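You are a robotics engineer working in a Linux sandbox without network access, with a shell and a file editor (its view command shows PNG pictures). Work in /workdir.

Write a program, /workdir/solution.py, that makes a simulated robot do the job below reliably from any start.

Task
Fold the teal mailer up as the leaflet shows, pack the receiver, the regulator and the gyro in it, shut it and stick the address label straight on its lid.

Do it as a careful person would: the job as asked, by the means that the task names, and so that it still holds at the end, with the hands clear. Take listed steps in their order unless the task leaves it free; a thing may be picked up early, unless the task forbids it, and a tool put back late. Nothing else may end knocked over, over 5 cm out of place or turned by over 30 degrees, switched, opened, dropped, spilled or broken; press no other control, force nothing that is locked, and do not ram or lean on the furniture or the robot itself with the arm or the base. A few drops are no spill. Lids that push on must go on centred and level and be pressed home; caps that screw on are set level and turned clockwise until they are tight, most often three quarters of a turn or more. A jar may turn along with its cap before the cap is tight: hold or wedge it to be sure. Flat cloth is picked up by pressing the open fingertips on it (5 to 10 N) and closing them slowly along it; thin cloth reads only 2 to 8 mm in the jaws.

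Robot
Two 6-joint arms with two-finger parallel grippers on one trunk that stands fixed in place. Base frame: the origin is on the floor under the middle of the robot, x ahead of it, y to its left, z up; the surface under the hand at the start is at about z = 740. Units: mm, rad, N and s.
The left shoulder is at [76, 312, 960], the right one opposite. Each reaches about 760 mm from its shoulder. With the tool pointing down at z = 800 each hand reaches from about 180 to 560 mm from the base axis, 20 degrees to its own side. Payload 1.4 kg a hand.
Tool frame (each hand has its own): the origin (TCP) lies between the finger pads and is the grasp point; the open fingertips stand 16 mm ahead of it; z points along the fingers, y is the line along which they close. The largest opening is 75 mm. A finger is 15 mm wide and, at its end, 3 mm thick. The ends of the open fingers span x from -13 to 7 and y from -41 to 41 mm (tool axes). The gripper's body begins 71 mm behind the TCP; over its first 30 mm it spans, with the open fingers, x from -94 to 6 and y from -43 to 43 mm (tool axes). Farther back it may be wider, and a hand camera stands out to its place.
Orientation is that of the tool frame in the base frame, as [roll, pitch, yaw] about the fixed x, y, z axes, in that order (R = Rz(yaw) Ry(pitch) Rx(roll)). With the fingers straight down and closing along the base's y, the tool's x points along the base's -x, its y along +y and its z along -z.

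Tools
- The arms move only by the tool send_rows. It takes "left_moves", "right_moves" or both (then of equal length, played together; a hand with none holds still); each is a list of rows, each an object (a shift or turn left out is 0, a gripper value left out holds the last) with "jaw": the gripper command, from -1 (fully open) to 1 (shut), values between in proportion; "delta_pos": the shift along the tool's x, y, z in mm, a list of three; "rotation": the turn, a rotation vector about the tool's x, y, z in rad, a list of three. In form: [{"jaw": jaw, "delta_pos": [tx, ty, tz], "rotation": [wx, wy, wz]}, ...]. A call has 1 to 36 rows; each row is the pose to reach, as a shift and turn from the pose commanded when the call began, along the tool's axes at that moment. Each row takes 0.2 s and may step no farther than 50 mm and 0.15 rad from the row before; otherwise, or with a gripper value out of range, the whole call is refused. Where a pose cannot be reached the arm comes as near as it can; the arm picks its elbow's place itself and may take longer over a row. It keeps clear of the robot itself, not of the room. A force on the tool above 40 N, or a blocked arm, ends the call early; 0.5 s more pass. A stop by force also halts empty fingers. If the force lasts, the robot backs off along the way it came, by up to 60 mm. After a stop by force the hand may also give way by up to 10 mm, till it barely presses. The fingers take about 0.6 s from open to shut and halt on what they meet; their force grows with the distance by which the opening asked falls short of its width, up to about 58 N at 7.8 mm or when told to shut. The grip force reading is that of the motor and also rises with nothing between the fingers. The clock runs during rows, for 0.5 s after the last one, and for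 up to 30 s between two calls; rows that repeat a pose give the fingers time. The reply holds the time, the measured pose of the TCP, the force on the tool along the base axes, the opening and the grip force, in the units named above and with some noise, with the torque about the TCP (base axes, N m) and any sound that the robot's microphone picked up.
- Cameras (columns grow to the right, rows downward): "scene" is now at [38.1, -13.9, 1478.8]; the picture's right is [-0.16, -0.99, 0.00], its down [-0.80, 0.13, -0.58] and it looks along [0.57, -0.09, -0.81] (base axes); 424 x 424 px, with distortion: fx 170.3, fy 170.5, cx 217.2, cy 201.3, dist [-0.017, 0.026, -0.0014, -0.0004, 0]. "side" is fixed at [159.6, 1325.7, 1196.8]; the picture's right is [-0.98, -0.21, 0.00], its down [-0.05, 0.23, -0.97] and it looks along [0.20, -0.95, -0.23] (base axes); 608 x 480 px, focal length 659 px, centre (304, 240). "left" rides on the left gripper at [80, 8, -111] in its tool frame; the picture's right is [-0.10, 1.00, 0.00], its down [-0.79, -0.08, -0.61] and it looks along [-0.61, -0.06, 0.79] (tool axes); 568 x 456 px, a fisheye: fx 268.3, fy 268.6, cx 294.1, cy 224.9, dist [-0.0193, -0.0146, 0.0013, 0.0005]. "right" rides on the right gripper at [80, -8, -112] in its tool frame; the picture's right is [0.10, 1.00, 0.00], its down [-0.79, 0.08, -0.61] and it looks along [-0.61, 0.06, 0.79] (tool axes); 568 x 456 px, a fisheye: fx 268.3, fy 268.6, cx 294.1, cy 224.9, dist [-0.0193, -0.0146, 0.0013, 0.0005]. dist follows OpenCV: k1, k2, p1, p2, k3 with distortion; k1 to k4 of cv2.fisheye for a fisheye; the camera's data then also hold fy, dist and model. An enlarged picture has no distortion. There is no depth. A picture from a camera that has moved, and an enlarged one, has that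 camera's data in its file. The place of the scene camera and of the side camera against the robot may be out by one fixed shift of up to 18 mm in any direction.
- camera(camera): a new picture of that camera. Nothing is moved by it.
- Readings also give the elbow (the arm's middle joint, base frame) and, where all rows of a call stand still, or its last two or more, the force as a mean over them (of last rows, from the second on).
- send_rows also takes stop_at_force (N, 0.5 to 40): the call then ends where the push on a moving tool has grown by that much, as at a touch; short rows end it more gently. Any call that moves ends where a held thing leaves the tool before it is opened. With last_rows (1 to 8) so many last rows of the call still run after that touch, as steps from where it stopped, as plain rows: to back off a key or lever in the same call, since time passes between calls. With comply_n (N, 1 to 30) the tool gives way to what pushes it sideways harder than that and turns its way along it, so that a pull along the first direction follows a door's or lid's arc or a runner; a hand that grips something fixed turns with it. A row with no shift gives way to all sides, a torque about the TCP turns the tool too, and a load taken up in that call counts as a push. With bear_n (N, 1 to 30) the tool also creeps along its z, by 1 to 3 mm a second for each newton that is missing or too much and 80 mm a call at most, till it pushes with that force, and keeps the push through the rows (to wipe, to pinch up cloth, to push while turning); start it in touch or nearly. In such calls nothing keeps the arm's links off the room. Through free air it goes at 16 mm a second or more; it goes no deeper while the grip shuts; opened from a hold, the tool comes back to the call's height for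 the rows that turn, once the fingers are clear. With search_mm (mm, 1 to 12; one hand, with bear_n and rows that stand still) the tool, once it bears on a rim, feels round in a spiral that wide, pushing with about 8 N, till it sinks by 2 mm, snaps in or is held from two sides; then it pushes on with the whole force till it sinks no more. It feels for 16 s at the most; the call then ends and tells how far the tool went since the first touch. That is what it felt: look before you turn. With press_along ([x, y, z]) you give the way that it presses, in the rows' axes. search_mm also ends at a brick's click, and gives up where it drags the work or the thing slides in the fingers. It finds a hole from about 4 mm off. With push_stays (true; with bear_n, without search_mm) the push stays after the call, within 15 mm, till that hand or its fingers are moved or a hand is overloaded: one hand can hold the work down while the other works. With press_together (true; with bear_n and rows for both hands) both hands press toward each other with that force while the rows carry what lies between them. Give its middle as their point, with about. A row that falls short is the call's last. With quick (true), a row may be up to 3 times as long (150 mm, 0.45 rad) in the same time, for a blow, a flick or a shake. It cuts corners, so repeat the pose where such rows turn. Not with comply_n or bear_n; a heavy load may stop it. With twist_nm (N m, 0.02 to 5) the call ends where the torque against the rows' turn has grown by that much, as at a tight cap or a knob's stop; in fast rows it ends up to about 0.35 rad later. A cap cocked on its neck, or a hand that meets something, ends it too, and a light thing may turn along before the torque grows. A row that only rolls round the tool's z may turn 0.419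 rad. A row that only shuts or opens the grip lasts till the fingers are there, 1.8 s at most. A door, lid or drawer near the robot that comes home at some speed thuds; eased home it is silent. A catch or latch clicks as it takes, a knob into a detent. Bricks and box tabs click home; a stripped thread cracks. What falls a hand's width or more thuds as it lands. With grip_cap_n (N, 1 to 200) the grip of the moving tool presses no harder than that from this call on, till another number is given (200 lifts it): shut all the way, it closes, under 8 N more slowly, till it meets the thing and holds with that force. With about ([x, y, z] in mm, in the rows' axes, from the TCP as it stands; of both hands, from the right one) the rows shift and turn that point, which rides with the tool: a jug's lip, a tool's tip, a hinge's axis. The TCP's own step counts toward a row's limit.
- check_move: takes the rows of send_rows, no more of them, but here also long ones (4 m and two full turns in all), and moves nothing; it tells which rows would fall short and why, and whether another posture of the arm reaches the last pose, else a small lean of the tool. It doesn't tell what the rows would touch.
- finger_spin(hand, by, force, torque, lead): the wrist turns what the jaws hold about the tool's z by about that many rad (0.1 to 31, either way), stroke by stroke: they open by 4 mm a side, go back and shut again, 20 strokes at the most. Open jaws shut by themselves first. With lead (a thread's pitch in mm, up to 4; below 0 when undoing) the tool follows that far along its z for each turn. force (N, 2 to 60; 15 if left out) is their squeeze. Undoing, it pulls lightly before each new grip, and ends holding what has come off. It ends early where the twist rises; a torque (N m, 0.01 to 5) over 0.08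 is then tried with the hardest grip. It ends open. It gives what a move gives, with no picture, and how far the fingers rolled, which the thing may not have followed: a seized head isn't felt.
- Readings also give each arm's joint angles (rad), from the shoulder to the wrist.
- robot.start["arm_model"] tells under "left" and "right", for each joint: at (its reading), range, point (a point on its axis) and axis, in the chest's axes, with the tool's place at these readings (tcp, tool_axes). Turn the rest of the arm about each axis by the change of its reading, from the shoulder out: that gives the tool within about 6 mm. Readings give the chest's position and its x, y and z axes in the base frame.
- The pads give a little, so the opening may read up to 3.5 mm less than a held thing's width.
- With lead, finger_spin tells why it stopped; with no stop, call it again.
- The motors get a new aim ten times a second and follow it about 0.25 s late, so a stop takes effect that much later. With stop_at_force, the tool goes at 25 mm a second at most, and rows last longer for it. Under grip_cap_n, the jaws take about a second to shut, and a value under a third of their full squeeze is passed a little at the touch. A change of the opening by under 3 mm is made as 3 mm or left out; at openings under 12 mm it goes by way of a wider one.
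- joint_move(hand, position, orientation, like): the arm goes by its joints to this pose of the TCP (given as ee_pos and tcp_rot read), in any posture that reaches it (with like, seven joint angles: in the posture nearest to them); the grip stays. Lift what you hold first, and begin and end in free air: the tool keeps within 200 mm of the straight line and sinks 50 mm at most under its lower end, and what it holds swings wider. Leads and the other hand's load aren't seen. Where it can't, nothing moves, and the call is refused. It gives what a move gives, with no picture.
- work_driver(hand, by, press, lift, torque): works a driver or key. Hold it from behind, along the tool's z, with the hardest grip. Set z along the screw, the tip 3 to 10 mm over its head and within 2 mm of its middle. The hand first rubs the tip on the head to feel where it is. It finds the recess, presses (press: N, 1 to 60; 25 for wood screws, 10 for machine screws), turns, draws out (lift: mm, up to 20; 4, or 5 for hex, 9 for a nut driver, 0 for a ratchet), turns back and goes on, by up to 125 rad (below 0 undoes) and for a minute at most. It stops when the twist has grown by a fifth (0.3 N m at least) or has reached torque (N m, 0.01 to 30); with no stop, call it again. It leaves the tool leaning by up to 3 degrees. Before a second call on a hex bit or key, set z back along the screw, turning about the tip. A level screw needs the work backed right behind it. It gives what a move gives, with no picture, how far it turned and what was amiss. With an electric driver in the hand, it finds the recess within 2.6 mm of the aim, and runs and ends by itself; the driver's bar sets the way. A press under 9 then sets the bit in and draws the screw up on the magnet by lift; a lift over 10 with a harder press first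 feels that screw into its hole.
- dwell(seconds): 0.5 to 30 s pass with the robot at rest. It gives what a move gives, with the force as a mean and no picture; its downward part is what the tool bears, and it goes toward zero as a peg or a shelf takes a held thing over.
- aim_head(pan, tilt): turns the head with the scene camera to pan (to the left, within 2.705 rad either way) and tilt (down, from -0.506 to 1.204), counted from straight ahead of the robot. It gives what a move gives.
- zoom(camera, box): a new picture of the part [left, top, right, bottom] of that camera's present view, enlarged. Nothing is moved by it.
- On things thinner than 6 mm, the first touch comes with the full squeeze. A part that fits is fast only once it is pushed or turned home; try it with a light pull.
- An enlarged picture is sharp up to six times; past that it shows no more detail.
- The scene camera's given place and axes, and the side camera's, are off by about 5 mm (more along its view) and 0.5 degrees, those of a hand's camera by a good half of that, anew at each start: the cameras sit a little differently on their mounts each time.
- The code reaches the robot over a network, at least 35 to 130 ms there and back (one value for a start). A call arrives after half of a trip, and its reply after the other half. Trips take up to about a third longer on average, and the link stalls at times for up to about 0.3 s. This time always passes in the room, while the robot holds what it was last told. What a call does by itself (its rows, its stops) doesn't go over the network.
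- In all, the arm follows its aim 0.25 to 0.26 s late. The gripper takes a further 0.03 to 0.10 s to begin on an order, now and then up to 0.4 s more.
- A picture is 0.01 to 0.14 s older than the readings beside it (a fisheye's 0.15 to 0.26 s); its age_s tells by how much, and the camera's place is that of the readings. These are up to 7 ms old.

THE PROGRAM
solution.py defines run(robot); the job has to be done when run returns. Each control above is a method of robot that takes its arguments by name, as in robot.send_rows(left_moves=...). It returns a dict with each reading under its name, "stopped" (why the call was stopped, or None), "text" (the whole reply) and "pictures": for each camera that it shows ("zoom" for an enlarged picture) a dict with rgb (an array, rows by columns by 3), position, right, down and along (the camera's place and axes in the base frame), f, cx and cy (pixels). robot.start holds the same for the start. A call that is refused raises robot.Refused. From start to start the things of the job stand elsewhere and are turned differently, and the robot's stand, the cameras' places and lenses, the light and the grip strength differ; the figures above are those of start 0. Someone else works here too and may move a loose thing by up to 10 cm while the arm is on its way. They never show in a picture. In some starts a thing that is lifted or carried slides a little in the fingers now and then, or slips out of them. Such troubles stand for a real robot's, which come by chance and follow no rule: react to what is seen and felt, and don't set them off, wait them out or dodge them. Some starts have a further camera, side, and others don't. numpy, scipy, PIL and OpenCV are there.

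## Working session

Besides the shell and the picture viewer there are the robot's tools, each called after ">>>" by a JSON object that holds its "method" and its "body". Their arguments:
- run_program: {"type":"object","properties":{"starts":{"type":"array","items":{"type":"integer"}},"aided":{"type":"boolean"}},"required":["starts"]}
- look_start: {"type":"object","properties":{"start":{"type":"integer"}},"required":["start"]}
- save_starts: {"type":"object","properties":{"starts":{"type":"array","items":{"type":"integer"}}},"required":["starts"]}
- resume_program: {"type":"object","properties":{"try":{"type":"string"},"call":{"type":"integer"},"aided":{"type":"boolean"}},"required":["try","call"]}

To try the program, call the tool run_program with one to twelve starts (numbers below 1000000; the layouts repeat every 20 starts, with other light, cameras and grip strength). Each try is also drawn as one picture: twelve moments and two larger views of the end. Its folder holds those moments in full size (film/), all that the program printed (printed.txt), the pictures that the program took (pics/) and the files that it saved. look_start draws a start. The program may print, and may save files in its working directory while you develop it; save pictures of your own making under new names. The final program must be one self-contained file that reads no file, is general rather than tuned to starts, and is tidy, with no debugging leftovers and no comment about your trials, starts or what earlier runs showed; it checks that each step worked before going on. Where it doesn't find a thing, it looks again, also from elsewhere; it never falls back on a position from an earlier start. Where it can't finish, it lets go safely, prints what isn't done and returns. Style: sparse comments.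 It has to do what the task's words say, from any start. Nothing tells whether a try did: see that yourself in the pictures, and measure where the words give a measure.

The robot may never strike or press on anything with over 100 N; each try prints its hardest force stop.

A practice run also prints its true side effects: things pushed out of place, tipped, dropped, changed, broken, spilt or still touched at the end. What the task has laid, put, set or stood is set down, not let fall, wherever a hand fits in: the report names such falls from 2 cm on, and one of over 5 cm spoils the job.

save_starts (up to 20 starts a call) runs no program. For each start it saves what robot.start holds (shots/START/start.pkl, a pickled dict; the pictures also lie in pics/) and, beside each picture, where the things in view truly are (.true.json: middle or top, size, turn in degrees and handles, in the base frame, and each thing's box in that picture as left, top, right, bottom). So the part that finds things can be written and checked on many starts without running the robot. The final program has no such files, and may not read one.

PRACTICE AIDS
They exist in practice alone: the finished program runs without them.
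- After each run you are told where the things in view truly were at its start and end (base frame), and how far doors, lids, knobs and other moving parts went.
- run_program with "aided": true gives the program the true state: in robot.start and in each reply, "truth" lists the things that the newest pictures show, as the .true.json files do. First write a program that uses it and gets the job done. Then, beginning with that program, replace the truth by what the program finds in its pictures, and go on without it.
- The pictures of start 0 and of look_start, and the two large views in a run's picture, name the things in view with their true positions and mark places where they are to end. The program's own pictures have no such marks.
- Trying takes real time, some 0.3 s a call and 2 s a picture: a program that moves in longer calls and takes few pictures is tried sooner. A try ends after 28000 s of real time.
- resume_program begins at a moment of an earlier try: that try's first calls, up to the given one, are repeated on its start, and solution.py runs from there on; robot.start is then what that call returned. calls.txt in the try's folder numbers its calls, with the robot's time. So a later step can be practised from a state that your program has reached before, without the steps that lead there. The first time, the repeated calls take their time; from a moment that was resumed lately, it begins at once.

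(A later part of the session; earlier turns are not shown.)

```bash
cd /workdir && sed -n 400,760p dev/steps.py
```

```text
        for x, y, reach in ((*near[:2], 130), (450, 300 * side, 260), (450, 0, 260), (450, -300 * side, 260)):
            found = self.spot(self.scene_view(V(x, y, z), reach + 50), colour, shape, V(x, y, z), reach, **extra)
            if found:
                return found
        for y in (330, 150):
            self.pair(V(400, 0, TABLE), (y, -20, 200), lean(-0.2, 0.4, -90))
            self.wait(0.5)
            for h, s in SIGN.items():
                found = self.spot(self.hand_view(h), colour, shape, V(420, -s * (y - 30), z), 220, **extra)
                if found:
                    return found

    def pick(self, name, p, P, blind):
        """Takes a part across its width, the fingers leaning as they have to in the box. Gives the side and the lean."""
        colour, size, _ = PARTS[name]
        s = -1 if p[1] > self.O[1] - 60 else 1
        h = self.hands(s)[0]

        def toll(flip, pitch, roll):
            R = P @ rz(np.radians(flip)) @ rx(np.radians(roll)) @ ry(-np.radians(pitch)) @ ori(-UP, (-1, 0, 0))
            ease = min(self.arm[h].ease(p + UP * z, R) for z in (0, 60))
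            return (abs(pitch - 31) / 7) ** 1.5 + (abs(roll) / 6) ** 1.5 + max(21 - ease, 0) ** 2 / 6, pitch, R.tolist()
        for _ in range(4):
            _, pitch, R = min(toll(*o) for o in product((0, 180), range(-11, 46, 7), range(-18, 19, 6)))
            self.move({h: [(self.aim(h)[0] * V(1, 1, 0) + UP * (TABLE + 110),)]})
            self.travel({h: (p + UP * 70, V(*R), jaw_for(size[1] + 26))})
            self.move({h: [(p + UP * 36,)]})
            self.settle(h)
            self.wait(0.5)
            found = self.spot(self.hand_view(h), colour, block(*size), p, 120, rise=7) or (blind and (p - 4 * UP, P))
            if not found:
                return None
            (p, P), before = found, (p, P)
            spin = (turn_of(P @ before[1].T)[2] + np.pi / 2) % np.pi - np.pi / 2
            if np.linalg.norm(p - before[0]) < 20 and abs(spin) < 0.2:
                break
        self.move({h: [(p + UP * 24, rz(spin) @ V(*R)), (p + UP * 4,)]}, speed=40)
        self.move({h: [at(jaw=SHUT)] + [at()] * 4}, grip_cap_n=15 if pitch > 15 else 8)
        self.st(s, ('grip', pitch))  #D
        if abs(self.width(h) - size[1]) < 5 and self.move({h: [(p + UP * 45,)]}, speed=100):
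            self.carrier = h
            return s, pitch
        self.move({h: [at(jaw=jaw_for(size[1] + 26)), at(), at(), (p + UP * 110,)]}, grip_cap_n=200)

    def put(self, name, s, pitch):
        _, size, x = PARTS[name]
        x, y = s * x, -1 if pitch > 15 else -6
        R, h = lean(x / 370, 0.6 if pitch > 15 else 0.5, -90), self.hands(s)[0]
        holds = lambda: self.width(h) > size[1] - 6
        if self.fly(s, at((270, -15, 60), R)) and self.go(s, [at((165, -20, 60)), at((150, -15, 100))]) and holds():
            self.locate()
            self.settle(h)
            if self.go(s, [at((x, -12, 100)), at((x, y, 60)), at((x, y, 26))], speed=100) and holds():
                self.go(s, [at((x, y, 7)), at(F=-3 * UP)], speed=18)
        self.st(s, 'down')  #D
        self.carrier = None
        self.go(s, [at(F=FREE), at(jaw=jaw_for(size[1] + 7)), at(), at()], grip_cap_n=200)
        tip = self.tip(s)
        self.go(s, [at(tip + UP * 23), at(V(tip[0], tip[1] - 11, max(tip[2] + 23, 100)))], speed=70)
        self.go(s, at(*ASIDE))

    def packed(self, p):
        return (np.abs(self.M.T @ (p - self.O)) < (72, 42, 20)).all()

    def pack(self, name, near):
        colour, size, x = PARTS[name]
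        found = near
        for attempt in range(5):
            held = found and self.pick(name, *found, attempt > 1)
            if held:
                self.put(name, *held)
                place = self.O + self.M @ V(x, 0, CARD)
                found = self.spot(self.scene_view(place, 140), colour, block(*size), place, 60)
                if found and self.packed(found[0]):
                    return
            self.park()
            found = self.seek(colour, block(*size), TABLE + 4, (found or near or [self.O])[0])
            need(found, f'the {name} is not in sight')
            if self.packed(found[0]):
                return
        raise Stuck(f'the {name} is not in the mailer')

    def pack_all(self):
        self.park()
        places = {name: self.seek(colour, block(*size), TABLE + 4, V(450, 300, 0)) for name, (colour, size, _) in PARTS.items()}
        for name, place in places.items():
            if not (place and self.packed(place[0])):
                self.pack(name, place)
        self.locate()

    def twist_wing(self, s):
        """Pinches a wing and twists it forward."""
        def grip(w, out=0, jaw=None):
            Q, c = fold({'back': BACK, 'wing+': w})['wing+']
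            R = Q @ rz(np.radians(38)) @ ori((-1, 0, 0), (0, -1, 0))
            return at(Q @ V(114, 178, CARD / 2) + c - out * R[:, 2], R, jaw)
        self.go(s, [at((200, 20, 170), lean(-1.2, 0.2, -15)), grip(0, 60, OPEN)])
        self.go(s, [grip(0), at(jaw=SHUT), at(), at()], speed=90, grip_cap_n=20)
        self.st(s, 'pinch')  #D
        need(self.pinches(s), 'the wing was missed')
        self.go(s, [grip(w) for w in np.linspace(0, 113, 8)[1:]])
        self.wait(2)
        self.st(s, 'over')  #D
        self.go(s, [grip(w) for w in (95, 78, 60)] + [at(jaw=jaw_for(30)), at(), grip(60, 60)], grip_cap_n=200)
        self.st(s, 'free')  #D

    def squeeze_wing(self, s):
        """Folds a wing flat against the lid, so that it stays square to it."""
        R = lean(-3, 0, 0)
        fork = lambda x, near, far, F=FREE: at((x, (near + far) / 2, 113), R, jaw_for(far - near), F)
        self.go(s, [at((150, 40, 150), R, jaw_for(56)), fork(118, 24, 80)])
        self.go(s, [fork(100, 24, 80), fork(85, 24, 78, (-2.5, 0, 0)), fork(72, 25, 68, (-3, 0, 0)), fork(58, 30, 64, (-1.5, 0, 0))], speed=35)
        self.st(s, 'swept')  #D
        self.go(s, [fork(53, 38, 61), at((51, 57, 113), jaw=SHUT), at(), at()], speed=35, grip_cap_n=8)
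        self.wait(3)
        self.st(s, 'over')  #D
        folded_flat = self.width(self.hands(s)[0]) > 4.5
        self.go(s, [fork(53, 30, 66), fork(70, 15, 72), fork(110, 15, 75), at((170, 30, 150), lean(-1.5, 0.1, -10))], speed=80, grip_cap_n=200)
        self.st(s, 'free')  #D
        need(folded_flat, 'the wing did not fold')

    def fold_tuck(self, s):
        """Pinches the tuck flap from the side and rolls it forward."""
        def grip(t, lid=-3, F=FREE, out=0):
            Q, c = fold({'back': BACK, 'lid': lid, 'tuck': t})['tuck']
            R = Q @ rz(np.radians(26)) @ ori((-1, 0, 0), (0, -1, 0))
            return at(Q @ V(58, TUCK + 33, CARD / 2) + c - out * R[:, 2], R, F=F)
        self.go(s, [at((180, 30, 200), lean(-1.15, 0.1, -10), OPEN), grip(0, out=60)])
        self.go(s, [grip(0), at(jaw=SHUT), at(), at()], speed=90, grip_cap_n=20)
        self.st(s, 'pinch')  #D
        need(self.pinches(s), 'the tuck flap was missed')
        self.go(s, [grip(t, -t / 5.5, (0, 0.4 + t / 130, -t / 60)) for t in np.linspace(0, 99, 9)[1:]])
        self.wait(2)
        self.st(s, 'over')  #D
        self.go(s, [grip(78, -9, (0, 0.5, 0)), grip(55), at(jaw=jaw_for(24)), at(), grip(55, out=60)], grip_cap_n=200)
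        self.st(s, 'free')  #D

    def flatten_tuck(self, s):
        """Lays the fingers' sloping edge across the tuck flap's end and bears it down against the lid."""
        def bear(t, load=1, lift=0):
            R = lean(*blend(t, (122, 146, 172), [(-0.9, 0, -122), (-0.7, 0.2, -112), (-0.4, 0.5, -96)]))
            edge = R @ V(-0.66, 0, -0.75)
            way = unit(V(0, edge[2], -edge[1]))
            end = folded('tuck', (np.interp(t, (90, 140), (20, 0)), 285, 0), {'back': 90, 'lid': np.interp(t, (90, 135, 170), (0, -10, -14)), 'tuck': t})
            return at(end - np.interp(t, (100, 150), (20, 10)) * edge - corner(R, way) - lift * way, R, SHUT, load * np.interp(t, (50, 95), (0, 4)) * way)
        self.go(s, [at(bear(50, lift=14)[0] + V(60, 0, 20), bear(50)[1], SHUT), bear(50, lift=14)])
        self.settle(self.hands(s)[0])
        self.go(s, [bear(t) for t in (50, 65, 80, 95, 110, 128)], speed=45)
        self.wait(2)
        self.st(s, 'over')  #D
        self.go(s, [bear(100, 0.5), bear(75, 0), bear(60, 0, 18), at(bear(60, 0, 18)[0] + V(90, 0, 20))], speed=100)
        self.st(s, 'free')  #D

    def hold_side(self, s):
        """The holding hand nudges a side wall, takes its top corner between the fingertips and bears on it."""
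        R = rx(0.2) @ lean(1.1, 0, -90)
        self.fly(s, hold=at((-150, 5, 120), R, jaw_for(22)))
        self.unmoved()
        self.go(s, hold=at((-100, 5, 66)))
        self.settle(self.hands(s)[1])
        self.go(s, hold=[at((-85, 5, 66)), at((-85, 5, 64), jaw=jaw_for(10.5)), at(), at()], speed=20)
        self.st(s, 'beside', True)  #D
        self.go(s, hold=[at((-85, 5, 59)), at(F=(2, 0, -20))], speed=15)
        self.st(s, 'holds', True)  #D
        x, _, z = self.felt(s, 1)
        need(z > 50, 'the side wall was missed')
        self.O = self.O + self.M[:, 0] * s * (x + SIDE - 2)

    def straddle(self, lid, tuck, width=42, tilt=None):
        """One fingertip bends the tuck flap, the other bears on the lid; with a tilt given, only the one on the lid."""
        (P, a), (Q, b) = (fold({'back': 90, 'lid': lid, 'tuck': tuck})[n] for n in ('lid', 'tuck'))
        B = rx(np.radians(tilt or lid - 20))
        bend = 0 if tilt else 0.113 * (tuck - 65)
        push = (np.interp(lid, (3, 17, 35), (60, 310, 245)) - bend * (42 + 109 * cosd(tuck))) / 77 * (width < 45 or tilt is not None)
        tip = P @ V(0, TUCK - 32, 0) + a + B @ V(0, -width / 2, 2) if tilt else Q @ V(0, TUCK + 42, 0) + b + B @ V(0, width / 2, 4) - 6 * UP
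        return at(tip, B @ lean(-np.interp(lid, (45, 65), (0.9, 0.65)), 0, 0), jaw_for(width), bend * Q[:, 2] + push * P[:, 2])

    def shut_lid(self, s):
        straddle, rest = self.straddle, max(self.angles['lid'], 0)
        start = straddle(rest, 65, 56)
        self.fly(s, at(start[0] + V(70, 0, 40), start[1], start[2]))
        self.go(s, at(start[0] + V(5, 0, 20)))
        self.settle(self.hands(s)[0])
        self.st(s, 'astride', True)  #D
        self.go(s, [start, straddle(rest * 1.25 + 5, 82, 56), straddle(rest * 1.25 + 5, 100, 56), straddle(rest, 116, 56)], speed=30)
        self.st(s, 'bent', True)  #D
        for way in ((rest + 3, 17, 34), (51,), (59, 66)):
            need(np.linalg.norm(self.tip(s) - self.felt(s)) < 24, 'the tuck flap slipped')
            self.go(s, [straddle(a, 116) for a in way if a > rest], speed=35)
            self.st(s, way, True)  #D
        self.go(s, straddle(72, 103, 44, 24), at(F=(2, 0, -20)), speed=35)
        self.st(s, 'rolled', True)  #D
        self.go(s, straddle(77, 100, 62, 14), at(F=(2, 0, -20)), speed=35)
        self.st(s, 'opened', True)  #D
        self.go(s, [straddle(90, 90, 66, 8), at(F=-10 * UP), at(), at()], speed=35)
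        self.st(s, 'pressed', True)  #D
        self.go(s, [at(F=FREE), at((20, -55, 120))], [at(F=FREE), at((-130, 0, 110))], speed=60)
        self.st(s, 'free')  #D

    def astray(self, limit):
        """Whether the mailer stands off the place where the hands reach over its lid."""
        return np.linalg.norm(self.O[:2] - self.berth) + 100 * abs(self.M[0, 0]) > limit

    def fold_flaps(self, s):
        """Folds the wing on one side, and after the second wing the tuck flap."""
        self.hold_front(s)
        if self.astray(12):
            self.shift(s, *self.berth)
            self.locate()
        wing = 'wing' + TAG[s]
        if self.angles.get(wing, 0) < 35:
            self.twist_wing(s)
            self.angles[wing] = 63
        if self.angles[wing] < 90:
            self.squeeze_wing(s)
            self.angles[wing] = 98
        if s < 0:
            if 'tuck' not in self.angles:
                self.fold_tuck(s)
                self.angles['tuck'] = 57
            self.flatten_tuck(s)
            self.angles.update(tuck=65, lid=0)
        self.go(s, at(*ASIDE))
        self.let_go(s)
        self.locate(*['lid'] * (s < 0))
        self.st(s, 'located')  #D

    def lid_angle(self):
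        """How far the lid is shut, as a hand sees it from the side."""
        self.fly(1, at(*BESIDE, SHUT))
        self.wait(0.5)
        cam, fits = self.hand_view('right'), []
        for a in range(0, 91, 15):
            shape = lambda x: mailer(self.O + V(*x[:2], 0), self.M, {**self.angles, 'lid': a + x[2], 'tuck': 65 if a < 90 else 88})
            x, _, agree, share = fit(cam, 'teal', shape, (3, 3, 6), 12)
            fits.append((agree * share ** 4, a + x[2]))
        print('  lid', V(*fits).round().astype(int).tolist())  #D
        return max(fits)[1]

    def close_lid(self):
        rest = self.lid_angle()
        if rest < 84:
            self.angles.update(lid=rest, tuck=65)
            if rest < 20 and self.astray(30):
                self.hold_front(1)
                self.shift(1, *self.berth)
                self.let_go(1)
                self.locate()
            self.hold_side(1)
            self.shut_lid(1)
            self.pair(self.O, *ASIDE)
            self.angles['lid'] = self.lid_angle()
            self.st(1, 'looked')  #D
            need(self.angles['lid'] > 84, 'the lid does not stay shut')
        self.angles.update(lid=91, tuck=88, back=90)
        self.locate()

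    def label_grasp(self, p, L):
        """The side, the heading and the two tilts with which a hand best takes the label and lays it on."""
        def toll(s, O, M, heading, tilt, shifts):
            arm, M, (tip, R) = self.arm[self.hands(s)[0]], M * V(s, 1, 1), on_label(heading, *tilt)
            ease = min(arm.ease(O + M @ (tip + d), M @ R * V(1, s, 1)) for d in shifts)
            beyond = p[1] - min(k[1] for k in arm.fk(arm.solve(O + M @ tip, M @ R * V(1, s, 1))[0], True)[4:6])
            return max(19 - ease, 0) ** 2 / 20 + np.hypot(tilt[0] - 10, tilt[1] - 10) / 9 + max(beyond - 130, 0) ** 2 / 300, tilt

        def clear(tip, R):
            return (tip + np.vstack([FINGER, FINGER * V(1, -1, 1)]) @ R.T)[:, 2].min() > 1
        plans = []
        for s, heading in product((1, -1), range(10, 81, 10)):
            way = 32 * V(sind(heading), -cosd(heading), -0.2), -6 * UP, PEEL[-1]
            take = min(toll(s, p, L, heading, tilt, way) for tilt in product(range(10, 51, 8), range(0, 31, 10)))
            lay = min(toll(s, self.O, self.M, heading, tilt, ON_LID + V((0, 0, 0), (-20, 0, 45), (27, -14, 18)))
                      for tilt in product(range(5, 26, 5), range(15, 41, 5)) if clear(*on_label(heading, *tilt)))
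            plans.append((take[0] + lay[0] + abs(heading - 35) / 30, s, heading, take[1], lay[1]))
        print('label', min(plans))  #D
        return min(plans)[1:]

    def take_label(self):
        """Peels the label off its feeder by the near corner."""
        found = self.seek('white', LABEL, LABEL_Z, V(350, -380, 0), turns=UPRIGHT)
        need(found, 'the label is not in sight')
        s, heading, take, lay = self.label_grasp(*found)
        box, h, (tip, R) = (self.O, self.M), self.hands(s)[0], on_label(heading, *take)
        low = V(*tip[:2], 1.5)
        start = low - 32 * unit(R[:, 2] * V(1, 1, 0))
        try:
            self.O, self.M = found
            self.fly(s, at(start + 60 * UP, R, jaw_for(40)))
            self.wait(0.5)
            self.O, self.M = self.spot(self.hand_view(h), 'white', LABEL, found[0], 120, UPRIGHT, 2) or found
            print('truth', self.T['address label']['centre'], self.T['address label']['yaw']) if self.T else 0  #D
            need(np.linalg.norm(self.O - found[0]) < 16, 'the label has been moved')
            self.go(s, at(start, R))
            self.settle(h)
            self.go(s, at(low), speed=40)
            self.go(s, [at(jaw=jaw_for(14)), at(), at(), at(tip - 2 * UP), at(), at(jaw=SHUT), at(), at()], grip_cap_n=20)
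            self.lab(s, 'label')  #D
            self.go(s, [at(tip + d) for d in PEEL], speed=25)
            self.lab(s, 'peeled')  #D
        finally:
            self.O, self.M = box
        left = self.spot(self.scene_view(found[0], 130), 'white', LABEL, found[0], 8, UPRIGHT)
        need(not left or np.linalg.norm(left[0] - found[0]) > 12, 'the label was missed')
        return s, heading, lay

    def lay_label(self, s, heading, tilt):
        """Lays the label down from its far corner, and pins it while the jaws let go."""
        def hold(lift, up=0):
            tip, R = on_label(heading, *tilt, lift)
            return at(tip + ON_LID + up * UP, R)
        h = self.hands(s)[0]
        self.move({h: [at(self.aim(h)[0] + 45 * UP)]})
        self.fly(s, hold(1, 65))
        self.fly(s, hold=at((-150, 30, 150), DAB, SHUT))
        self.locate()
        self.go(s, hold(1, 30))
        self.settle(h)
        self.go(s, hold(1, 12), speed=60)
        self.lab(s, 'over'); self.mark()  #D
        self.go(s, [hold(lift) for lift in np.linspace(1, 0, 5)], speed=15)
        self.lab(s, 'laid')  #D
        self.go(s, hold=[at((-5, 10, 100)), at((-5, 10, 76))])
        self.go(s, hold=[at((-5, 10, 65)), at(F=-8 * UP)], speed=15)
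        out = self.tip(s) + on_label(0, *tilt)[1] @ V(-32, 0, -15)
        self.go(s, [at(jaw=jaw_for(12)), at(), at(), at(out)], speed=20, grip_cap_n=200)
        self.lab(s, 'out')  #D
        self.go(s, at(out + V(50, 20, 35)), [at(F=FREE), self.off(s, 90)])
        self.fly(s, at(*ASIDE, SHUT))
        return s

    def label_on_lid(self):
        self.park()
        self.locate()
        centre = self.O + self.M @ ON_LID
        return self.spot(self.scene_view(centre, 140), 'white', LABEL, centre, 60, UPRIGHT)

    def stick_label(self):
        s = 1 if self.label_on_lid() else self.lay_label(*self.take_label())
        self.fly(s, hold=at((0, 0, 100), DAB, SHUT))
        dabs = []
        for x, y in ((28, -22), (28, 22), (-28, 22), (-28, -22), (0, -22), (0, 22)):
            dabs += [at((x, y, 80)), at((x, y, 65)), at(F=-7 * UP), at(F=FREE), at((x, y, 80))]
        self.go(s, hold=dabs + [at((-150, 0, 150))], speed=40)
        self.lab(s, 'dabbed')  #D
        found = self.label_on_lid()
        need(found, 'the label is not on the lid')
        need(abs(turn_of(self.M.T @ found[1])[2]) < np.radians(5), 'the label is not straight')

    def plan(self):
        return [('finding the mailer', self.size_up),
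                ('breaking its long creases', lambda: self.retry(self.break_creases)),
                ('the front and back walls', lambda: self.retry(self.fold_walls)),
                ('the left side', lambda: self.retry(lambda: self.close_side(-1))),
                ('the right side', lambda: self.retry(lambda: self.close_side(1))),
                ('packing the parts', lambda: self.retry(self.pack_all)),
                ('the right wing', lambda: self.retry(lambda: self.fold_flaps(1))),
                ('the left wing and the tuck flap', lambda: self.retry(lambda: self.fold_flaps(-1))),
                ('shutting the lid', lambda: self.retry(self.close_lid)),
                ('the label', lambda: self.retry(self.stick_label))]
```

```bash
cd /workdir && cat dev/core.py dev/box.py
```

```text
from itertools import product

import numpy as np
import cv2
from scipy.ndimage import map_coordinates
from scipy.optimize import least_squares
from scipy.spatial import cKDTree
from scipy.spatial.transform import Rotation

HANDS = ('right', 'left')
SIGN = {'right': 1, 'left': -1}
TABLE = 740.0
TIP = np.array([0.0, 0.0, 16.0])


def V(*v):
    return np.array(v, float)


def unit(v):
    v = np.asarray(v, float)
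    return v / np.linalg.norm(v, axis=-1, keepdims=True)


def rx(a):
    c, s = np.cos(a), np.sin(a)
    return np.array([[1, 0, 0], [0, c, -s], [0, s, c]])


def ry(a):
    c, s = np.cos(a), np.sin(a)
    return np.array([[c, 0, s], [0, 1, 0], [-s, 0, c]])


def rz(a):
    c, s = np.cos(a), np.sin(a)
    return np.array([[c, -s, 0], [s, c, 0], [0, 0, 1]])


def turn(w):
    return cv2.Rodrigues(np.array(w, float))[0]


def turn_of(R):
    return Rotation.from_matrix(R).as_rotvec()


def ori(z, x):
    """The tool's axes, from where its fingers point and the side its camera is on."""
    z = unit(z)
    x = unit(np.asarray(x, float) - z * np.dot(x, z))
    return np.stack([x, np.cross(z, x), z], 1)


def cosd(a):
    return np.cos(np.radians(a))


def sind(a):
    return np.sin(np.radians(a))


# ---------------------------------------------------------------- arms

class Arm:
    """Kinematics of one arm, and the map between its readings and its true pose."""
    UPPER, FORE, BEND, WRIST, FLANGE = 264.0, 252.4, 0.24, 74.0, V(44, 0, 166.3)
    LOW = V(-2.583, -1.535, 0.30, -1.535, 0.035, -2.059)
    HIGH = V(3.019, 2.059, 3.054, 1.535, 3.106, 2.059)
    FRICTION = np.radians([0.2, 0.7, 0.42, 0.28, 0.42, 0.38])
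    STIFF = V(80, 80, 80, 11, 11, 11) * 1000
    BODY = V((-84, -33, -73), (-84, 33, -73), (-4, -33, -73), (-4, 33, -73), (-44, 0, -125), (87, 0, -120))
    RADII = V(17, 17, 17, 17, 30, 29, 45, 40, 36)
    # joint offsets, base shift, base tilt, camera shift, camera turn
    SPREAD = np.r_[[0.04] * 6, [4.0] * 3, [0.006] * 3, [3.0] * 3, [0.004] * 3]
    USUAL = np.zeros(18)

    def __init__(self, hand):
        self.hand, self.sign = hand, SIGN[hand]
        self.root = V(60, -300 * self.sign, 960)
        self.cal = self.USUAL
        self.slack = np.zeros(6)
        self.trim = np.zeros(6)
        self.push = np.zeros(3)
        self.sent = self.goal = self.drive = self.q = None

    def fk(self, q, links=False):
        R = rz(self.sign * q[0])
        shoulder = self.root + R[:, 0] * 20
        elbow = shoulder + R @ V(np.sin(q[1]), 0, np.cos(q[1])) * self.UPPER
        a = q[1] + q[2] - self.BEND
        wrist = elbow + R @ V(np.sin(a), 0, np.cos(a)) * self.FORE
        R = R @ ry(q[1] + q[2] + q[3])
        hub, motor = wrist + R[:, 2] * self.WRIST, R[:, 0]
        R = R @ rx(self.sign * (q[4] - np.pi / 2)) @ rz(self.sign * q[5])
        p = hub + R @ self.FLANGE
        return (p, R, shoulder, elbow, wrist, hub, motor) if links else (p, R)

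    def ik(self, p, R):
        """Joint angles for a pose, and how far they stay from their ends (rad)."""
        w = p - R @ self.FLANGE - self.root
        yaw = np.arctan2(w[1], w[0])
        Q = rz(-yaw) @ R
        pitch = np.arctan2(Q[0, 2], Q[2, 2]) % (2 * np.pi)
        Q = ry(-pitch) @ Q
        swing = np.arctan2(-Q[1, 2], Q[2, 2])
        Q = rx(-swing) @ Q
        u = np.hypot(w[0], w[1]) - 20 - self.WRIST * np.sin(pitch)
        v = w[2] - self.WRIST * np.cos(pitch)
        c = (u * u + v * v - self.UPPER ** 2 - self.FORE ** 2) / (2 * self.UPPER * self.FORE)
        e = np.arccos(np.clip(c, -1, 1))
        lift = np.arctan2(u, v) - np.arctan2(self.FORE * np.sin(e), self.UPPER + self.FORE * np.cos(e))
        q = V(self.sign * yaw, lift, e + self.BEND, pitch - lift - e - self.BEND,
              np.pi / 2 + self.sign * swing, self.sign * np.arctan2(Q[1, 0], Q[0, 0]))
        return q, min((q - self.LOW).min(), (self.HIGH - q).min()) - max(c - 1, 0) * 2

    def give(self, q, force, moment=(0, 0, 0), at=TIP):
        """How far the joints yield to a load on the tool."""
        p, R, shoulder, elbow, wrist, hub, motor = self.fk(q, True)
        across = rz(self.sign * q[0])[:, 1]
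        axes = np.array([V(0, 0, self.sign), across, across, across, motor * self.sign, R[:, 2] * self.sign])
        levers = np.cross(axes, p + R @ at - np.array([self.root, shoulder, elbow, wrist, hub, hub]))
        return (levers @ force + axes @ moment) / self.STIFF

    def ease(self, tip, R):
        """How comfortable a pose is: the least of the joints' margins (degrees), the spare reach and the room to the trunk (mm)."""
        q, margin = self.solve(tip - R @ TIP, R)
        p, R, shoulder, _, wrist, hub, motor = self.fk(q, True)
        balls = np.vstack([p + self.BODY @ R.T, wrist, hub, hub - 75 * motor])
        room = np.linalg.norm(np.maximum(np.abs(balls - (0, 0, 830)) - (160, 450, 30), 0), axis=1) - self.RADII
        return min(room.min() + 8, np.degrees(margin), 0.7 * (self.UPPER + self.FORE - np.linalg.norm(wrist - shoulder)))

    def true(self, q, cal=None):
        cal = self.cal if cal is None else cal
        p, R = self.fk(q + cal[:6])
        B = turn(cal[9:12])
        return self.root + cal[6:9] + B @ (p - self.root), B @ R

    def eye(self, q, cal=None):
        """The pose that the tool seems to have, to go by its camera."""
        cal = self.cal if cal is None else cal
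        p, R = self.true(q, cal)
        return p + R @ cal[12:15], R @ turn(cal[15:])

    def solve(self, p, R):
        """The readings at which the tool truly has this pose."""
        B = turn(self.cal[9:12])
        q, _ = self.ik(self.root + B.T @ (p - self.root - self.cal[6:9]), B.T @ R)
        q = q - self.cal[:6]
        return q, min((q - self.LOW).min(), (self.HIGH - q).min())


def project(cam, P):
    d = (np.asarray(P, float) - cam['p']) @ cam['R']
    x, y, z = d[..., 0], d[..., 1], d[..., 2]
    k = cam['dist']
    if cam['fisheye']:
        r = np.hypot(x, y) + 1e-9
        t = np.arctan2(r, z)
        s = np.minimum(t, 1.5) ** 2
        t = t * (1 + s * (k[0] + s * (k[1] + s * (k[2] + s * k[3]))))
        x, y = x * t / r, y * t / r
    else:
        z = np.maximum(z, 1e-3)
        x, y = x / z, y / z
        if k is not None:
            s = np.minimum(x * x + y * y, 4)
            g = 1 + s * (k[0] + s * (k[1] + s * k[4]))
            x, y = (x * g + 2 * k[2] * x * y + k[3] * (s + 2 * x * x),
                    y * g + k[2] * (s + 2 * y * y) + 2 * k[3] * x * y)
    return np.stack([cam['cx'] + cam['f'] * x, cam['cy'] + cam['fy'] * y], -1)


def camera_of(pic):
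    R = Rotation.from_matrix(np.stack([pic['right'], pic['down'], pic['along']], 1)).as_matrix()
    return dict(rgb=np.asarray(pic['rgb']), p=V(*pic['position']), R=R, f=pic['f'], fy=pic.get('fy', pic['f']),
                cx=pic['cx'], cy=pic['cy'], dist=pic.get('dist'), fisheye=pic.get('model') == 'fisheye')


class Motion:
    """Moves both hands along paths of true poses."""

    def __init__(self, robot):
        self.robot, self.clicks = robot, 0
        self.arm = {h: Arm(h) for h in HANDS}
        self.note(robot.start)
        for h in HANDS:
            self.resync(h)

    def note(self, reply):
        if 'left_ee_pos' in reply:
            self.reply = reply
            self.clicks += sum(line.count('click') for line in reply['text'].splitlines() if line.startswith('heard'))
            for h, arm in self.arm.items():
                arm.read = (V(*reply[h + '_ee_pos']), Rotation.from_euler('xyz', reply[h + '_tcp_rot']).as_matrix())
                arm.q = arm.ik(*arm.read)[0]
        return reply

    def call(self, name, **args):
        return self.note(getattr(self.robot, name)(**args))

    def resync(self, h):
        arm = self.arm[h]
        arm.sent, arm.goal, arm.drive = arm.read, arm.q, arm.q
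        arm.slack, arm.trim, arm.push = np.zeros(6), np.zeros(6), np.zeros(3)

    def recover(self, h):
        """After a row fell short, tells the commanded pose from the load on the motors."""
        arm = self.arm[h]
        arm.goal = arm.q
        arm.drive = arm.q - arm.give(arm.q, self.reply[h + '_force'], 1000 * V(*self.reply[h + '_moment']), 0 * TIP)
        arm.sent, arm.push = arm.fk(arm.drive), -V(*self.reply[h + '_force'])

    def pose(self, h):
        """True pose of the fingertips."""
        p, R = self.arm[h].true(self.arm[h].q)
        return p + R @ TIP, R

    def aim(self, h):
        p, R = self.arm[h].true(self.arm[h].goal)
        return p + R @ TIP, R

    def width(self, h):
        return self.reply[h + '_gripper_width']

    def move(self, paths, speed=200.0, rate=0.6, **extra):
        """paths: for each hand a list of (fingertip place, axes, jaw, force); None keeps a value."""
        at = {h: (*self.aim(h), self.arm[h].push) for h in paths}
        steps = {h: [] for h in paths}
        for k in range(max(len(w) for w in paths.values())):
            legs, n = {}, 1
            for h, way in paths.items():
                p, R, jaw, F = (*way[min(k, len(way) - 1)], *[None] * 4)[:4]
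                p, R, F = (old if new is None else np.asarray(new, float) for old, new in zip(at[h], (p, R, F)))
                spin = turn_of(at[h][1].T @ R)
                legs[h] = (p, R, F, spin, jaw)
                n = max(n, np.linalg.norm(p - at[h][0]) / (0.2 * speed), np.linalg.norm(spin) / (0.2 * rate),
                        np.linalg.norm(F - at[h][2]) / 2)
            n = int(np.ceil(n - 1e-6))
            for h, (p, R, F, spin, jaw) in legs.items():
                p0, R0, F0 = at[h]
                for t in np.arange(1, n + 1) / n:
                    Q = R0 @ turn(spin * t)
                    q, _ = self.arm[h].solve(p0 + (p - p0) * t - Q @ TIP, Q)
                    steps[h].append((q, jaw, F0 + (F - F0) * t))
                at[h] = (p, R, F)
        return self.play(steps, **extra)

    def route(self, h, p, R, n):
        """Joint angles on the way to a pose, raised where the fingertips would sink under the straight line."""
        arm, way = self.arm[h], []
        for q, z in zip(np.linspace(arm.goal, arm.solve(p - R @ TIP, R)[0], n + 1), np.linspace(self.aim(h)[0][2], p[2], n + 1)):
            u, Q = arm.true(q)
            dip = z - (u + Q @ TIP)[2] - 5
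            way.append(arm.solve(u + V(0, 0, dip), Q)[0] if dip > 0 else q)
        return way

    def travel(self, goals):
        """Goes by the joints, through free air, to these poses (fingertip place, axes, jaw)."""
        n = 1
        for h, (p, R, _) in goals.items():
            way = [self.arm[h].fk(q) for q in self.route(h, p, R, 20)]
            for (p0, R0), (p1, R1) in zip(way, way[1:]):
                n = max(n, 20 * np.linalg.norm(p1 - p0) / 40, 20 * np.linalg.norm(turn_of(R0.T @ R1)) / 0.11)
        n = int(np.ceil(n)) + 1
        return self.play({h: [(q, jaw, np.zeros(3)) for q in self.route(h, p, R, n)[1:]] for h, (p, R, jaw) in goals.items()})

    def settle(self, *hands):
        """Takes up the sag of arms that stand in free air."""
        for h in hands:
            arm = self.arm[h]
            arm.trim = np.clip(arm.trim + 0.7 * (arm.goal - arm.q), -0.02, 0.02)

    def drives(self, h, seq):
        """Joint commands that make up for friction and give the force asked at the fingertips."""
        arm = self.arm[h]
        out = [(arm.ik(*arm.sent)[0], None)]
        for q, jaw, force in seq:
            drive = q + arm.give(q, force)
            arm.slack = np.clip(arm.slack + (drive - arm.drive) / 0.004, -1, 1)
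            arm.goal, arm.drive, arm.push = q, drive, force
            out.append((np.clip(drive + arm.slack * arm.FRICTION + arm.trim, arm.LOW + 0.003, arm.HIGH - 0.003), jaw))
        return out

    def play(self, steps, **extra):
        drives = {h: self.drives(h, seq) for h, seq in steps.items()}
        poses = {h: [] for h in steps}
        for k in range(1, len(next(iter(drives.values())))):
            ends = [(self.arm[h].fk(d[k - 1][0]), self.arm[h].fk(d[k][0])) for h, d in drives.items()]
            n = 1 + int(max(max(np.linalg.norm(b[0] - a[0]) / 46, np.linalg.norm(turn_of(a[1].T @ b[1])) / 0.14) for a, b in ends))
            for h, d in drives.items():
                poses[h] += [(*self.arm[h].fk(q), d[k][1]) for q in np.linspace(d[k - 1][0], d[k][0], n + 1)[1:]]
        for first in range(0, len(next(iter(poses.values()))), 36):
            args = {}
            for h, seq in poses.items():
                p0, R0 = self.arm[h].sent
                args[h + '_moves'] = [{'delta_pos': (R0.T @ (p - p0)).tolist(), 'rotation': turn_of(R0.T @ R).tolist(),
                                       **({} if jaw is None else {'jaw': float(jaw)})} for p, R, jaw in seq[first:first + 36]]
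                self.arm[h].sent = seq[first:first + 36][-1][:2]
            reply = self.call('send_rows', **args, **extra)
            if reply['stopped']:
                for h in HANDS:
                    self.resync(h)
                return False
            if 'hand out of reach' in reply['text']:
                for h in steps:
                    self.recover(h)
                return False
        return True


# ---------------------------------------------------------------- the mailer
# Its frame: the middle of the base on the table, x along it to the right, y toward the lid.

CARD = 3.0
FRONT, SIDE, EAR, LID, TUCK, WING, TOP, INNER = 56.5, 93.2, 90.0, 119.1, 228.4, 83.0, 156.3, 163.05


def both(half):
    return half + [(-x, y) for x, y in half[::-1]]


def make_panels():
    """For each panel: its parent, a point of its crease, the way it extends, its flat outline."""
    ear = [(90, 60), (138.6, 60), (142.2, 63.5), (142.2, 101.5), (117.4, 115.4), (90, 117.5)]
    wing = [(83, 121.5), (95, 125), (108, 132), (121, 145.3), (135.4, 167.8), (135.4, 203), (83, 221.7)]
    panels = {
        'base': (None, (0, 0), (0, 1), both([(SIDE, -FRONT), (SIDE, FRONT)])),
        'front': ('base', (0, -FRONT), (0, -1), both([(4, -109), (10, -114), (11, -119.3), (90, -119.3), (90, -FRONT)])),
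        'back': ('base', (0, FRONT), (0, 1), both([(90, FRONT), (90, LID)])),
        'lid': ('back', (0, LID), (0, 1), both([(82.7, LID), (82.7, TUCK)])),
        'tuck': ('lid', (0, TUCK), (0, 1), both([(77, TUCK), (77, 266), (74.5, 275), (67, 282.5), (58, 285)]))}
    for s, tag in ((1, '+'), (-1, '-')):
        for name, parent, at, outline in (
                ('front ear', 'front', EAR, [(x, -y) for x, y in ear[::-1]]), ('back ear', 'back', EAR, ear),
                ('wing', 'lid', WING, wing),
                ('outer', 'base', SIDE, [(SIDE, -56.8), (TOP, -56.8), (TOP, 56.8), (SIDE, 56.8)]),
                ('top', 'outer' + tag, TOP, [(TOP, -53.3), (INNER, -53.3), (INNER, 53.3), (TOP, 53.3)]),
                ('inner', 'top' + tag, INNER, [(INNER, -53.3), (224, -50.7), (224, 50.7), (INNER, 53.3)])):
            panels[name + tag] = (parent, (s * at, 0), (s, 0), [(s * x, y) for x, y in outline[::s]])
    return panels


PANELS = make_panels()


def fold(angles):
    """For each panel the turn and shift that take its flat points to their places."""
    frames = {}
    for name, (parent, at, way, _) in PANELS.items():
        R, t = frames.get(parent, (np.eye(3), np.zeros(3)))
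        Q = turn(V(way[1], -way[0], 0) * np.radians(angles.get(name, 0)))
        c = V(*at, CARD / 2)
        frames[name] = (R @ Q, t + R @ (c - Q @ c))
    return frames


def folded(panel, point, angles):
    R, t = fold(angles)[panel]
    return R @ V(*point) + t
```

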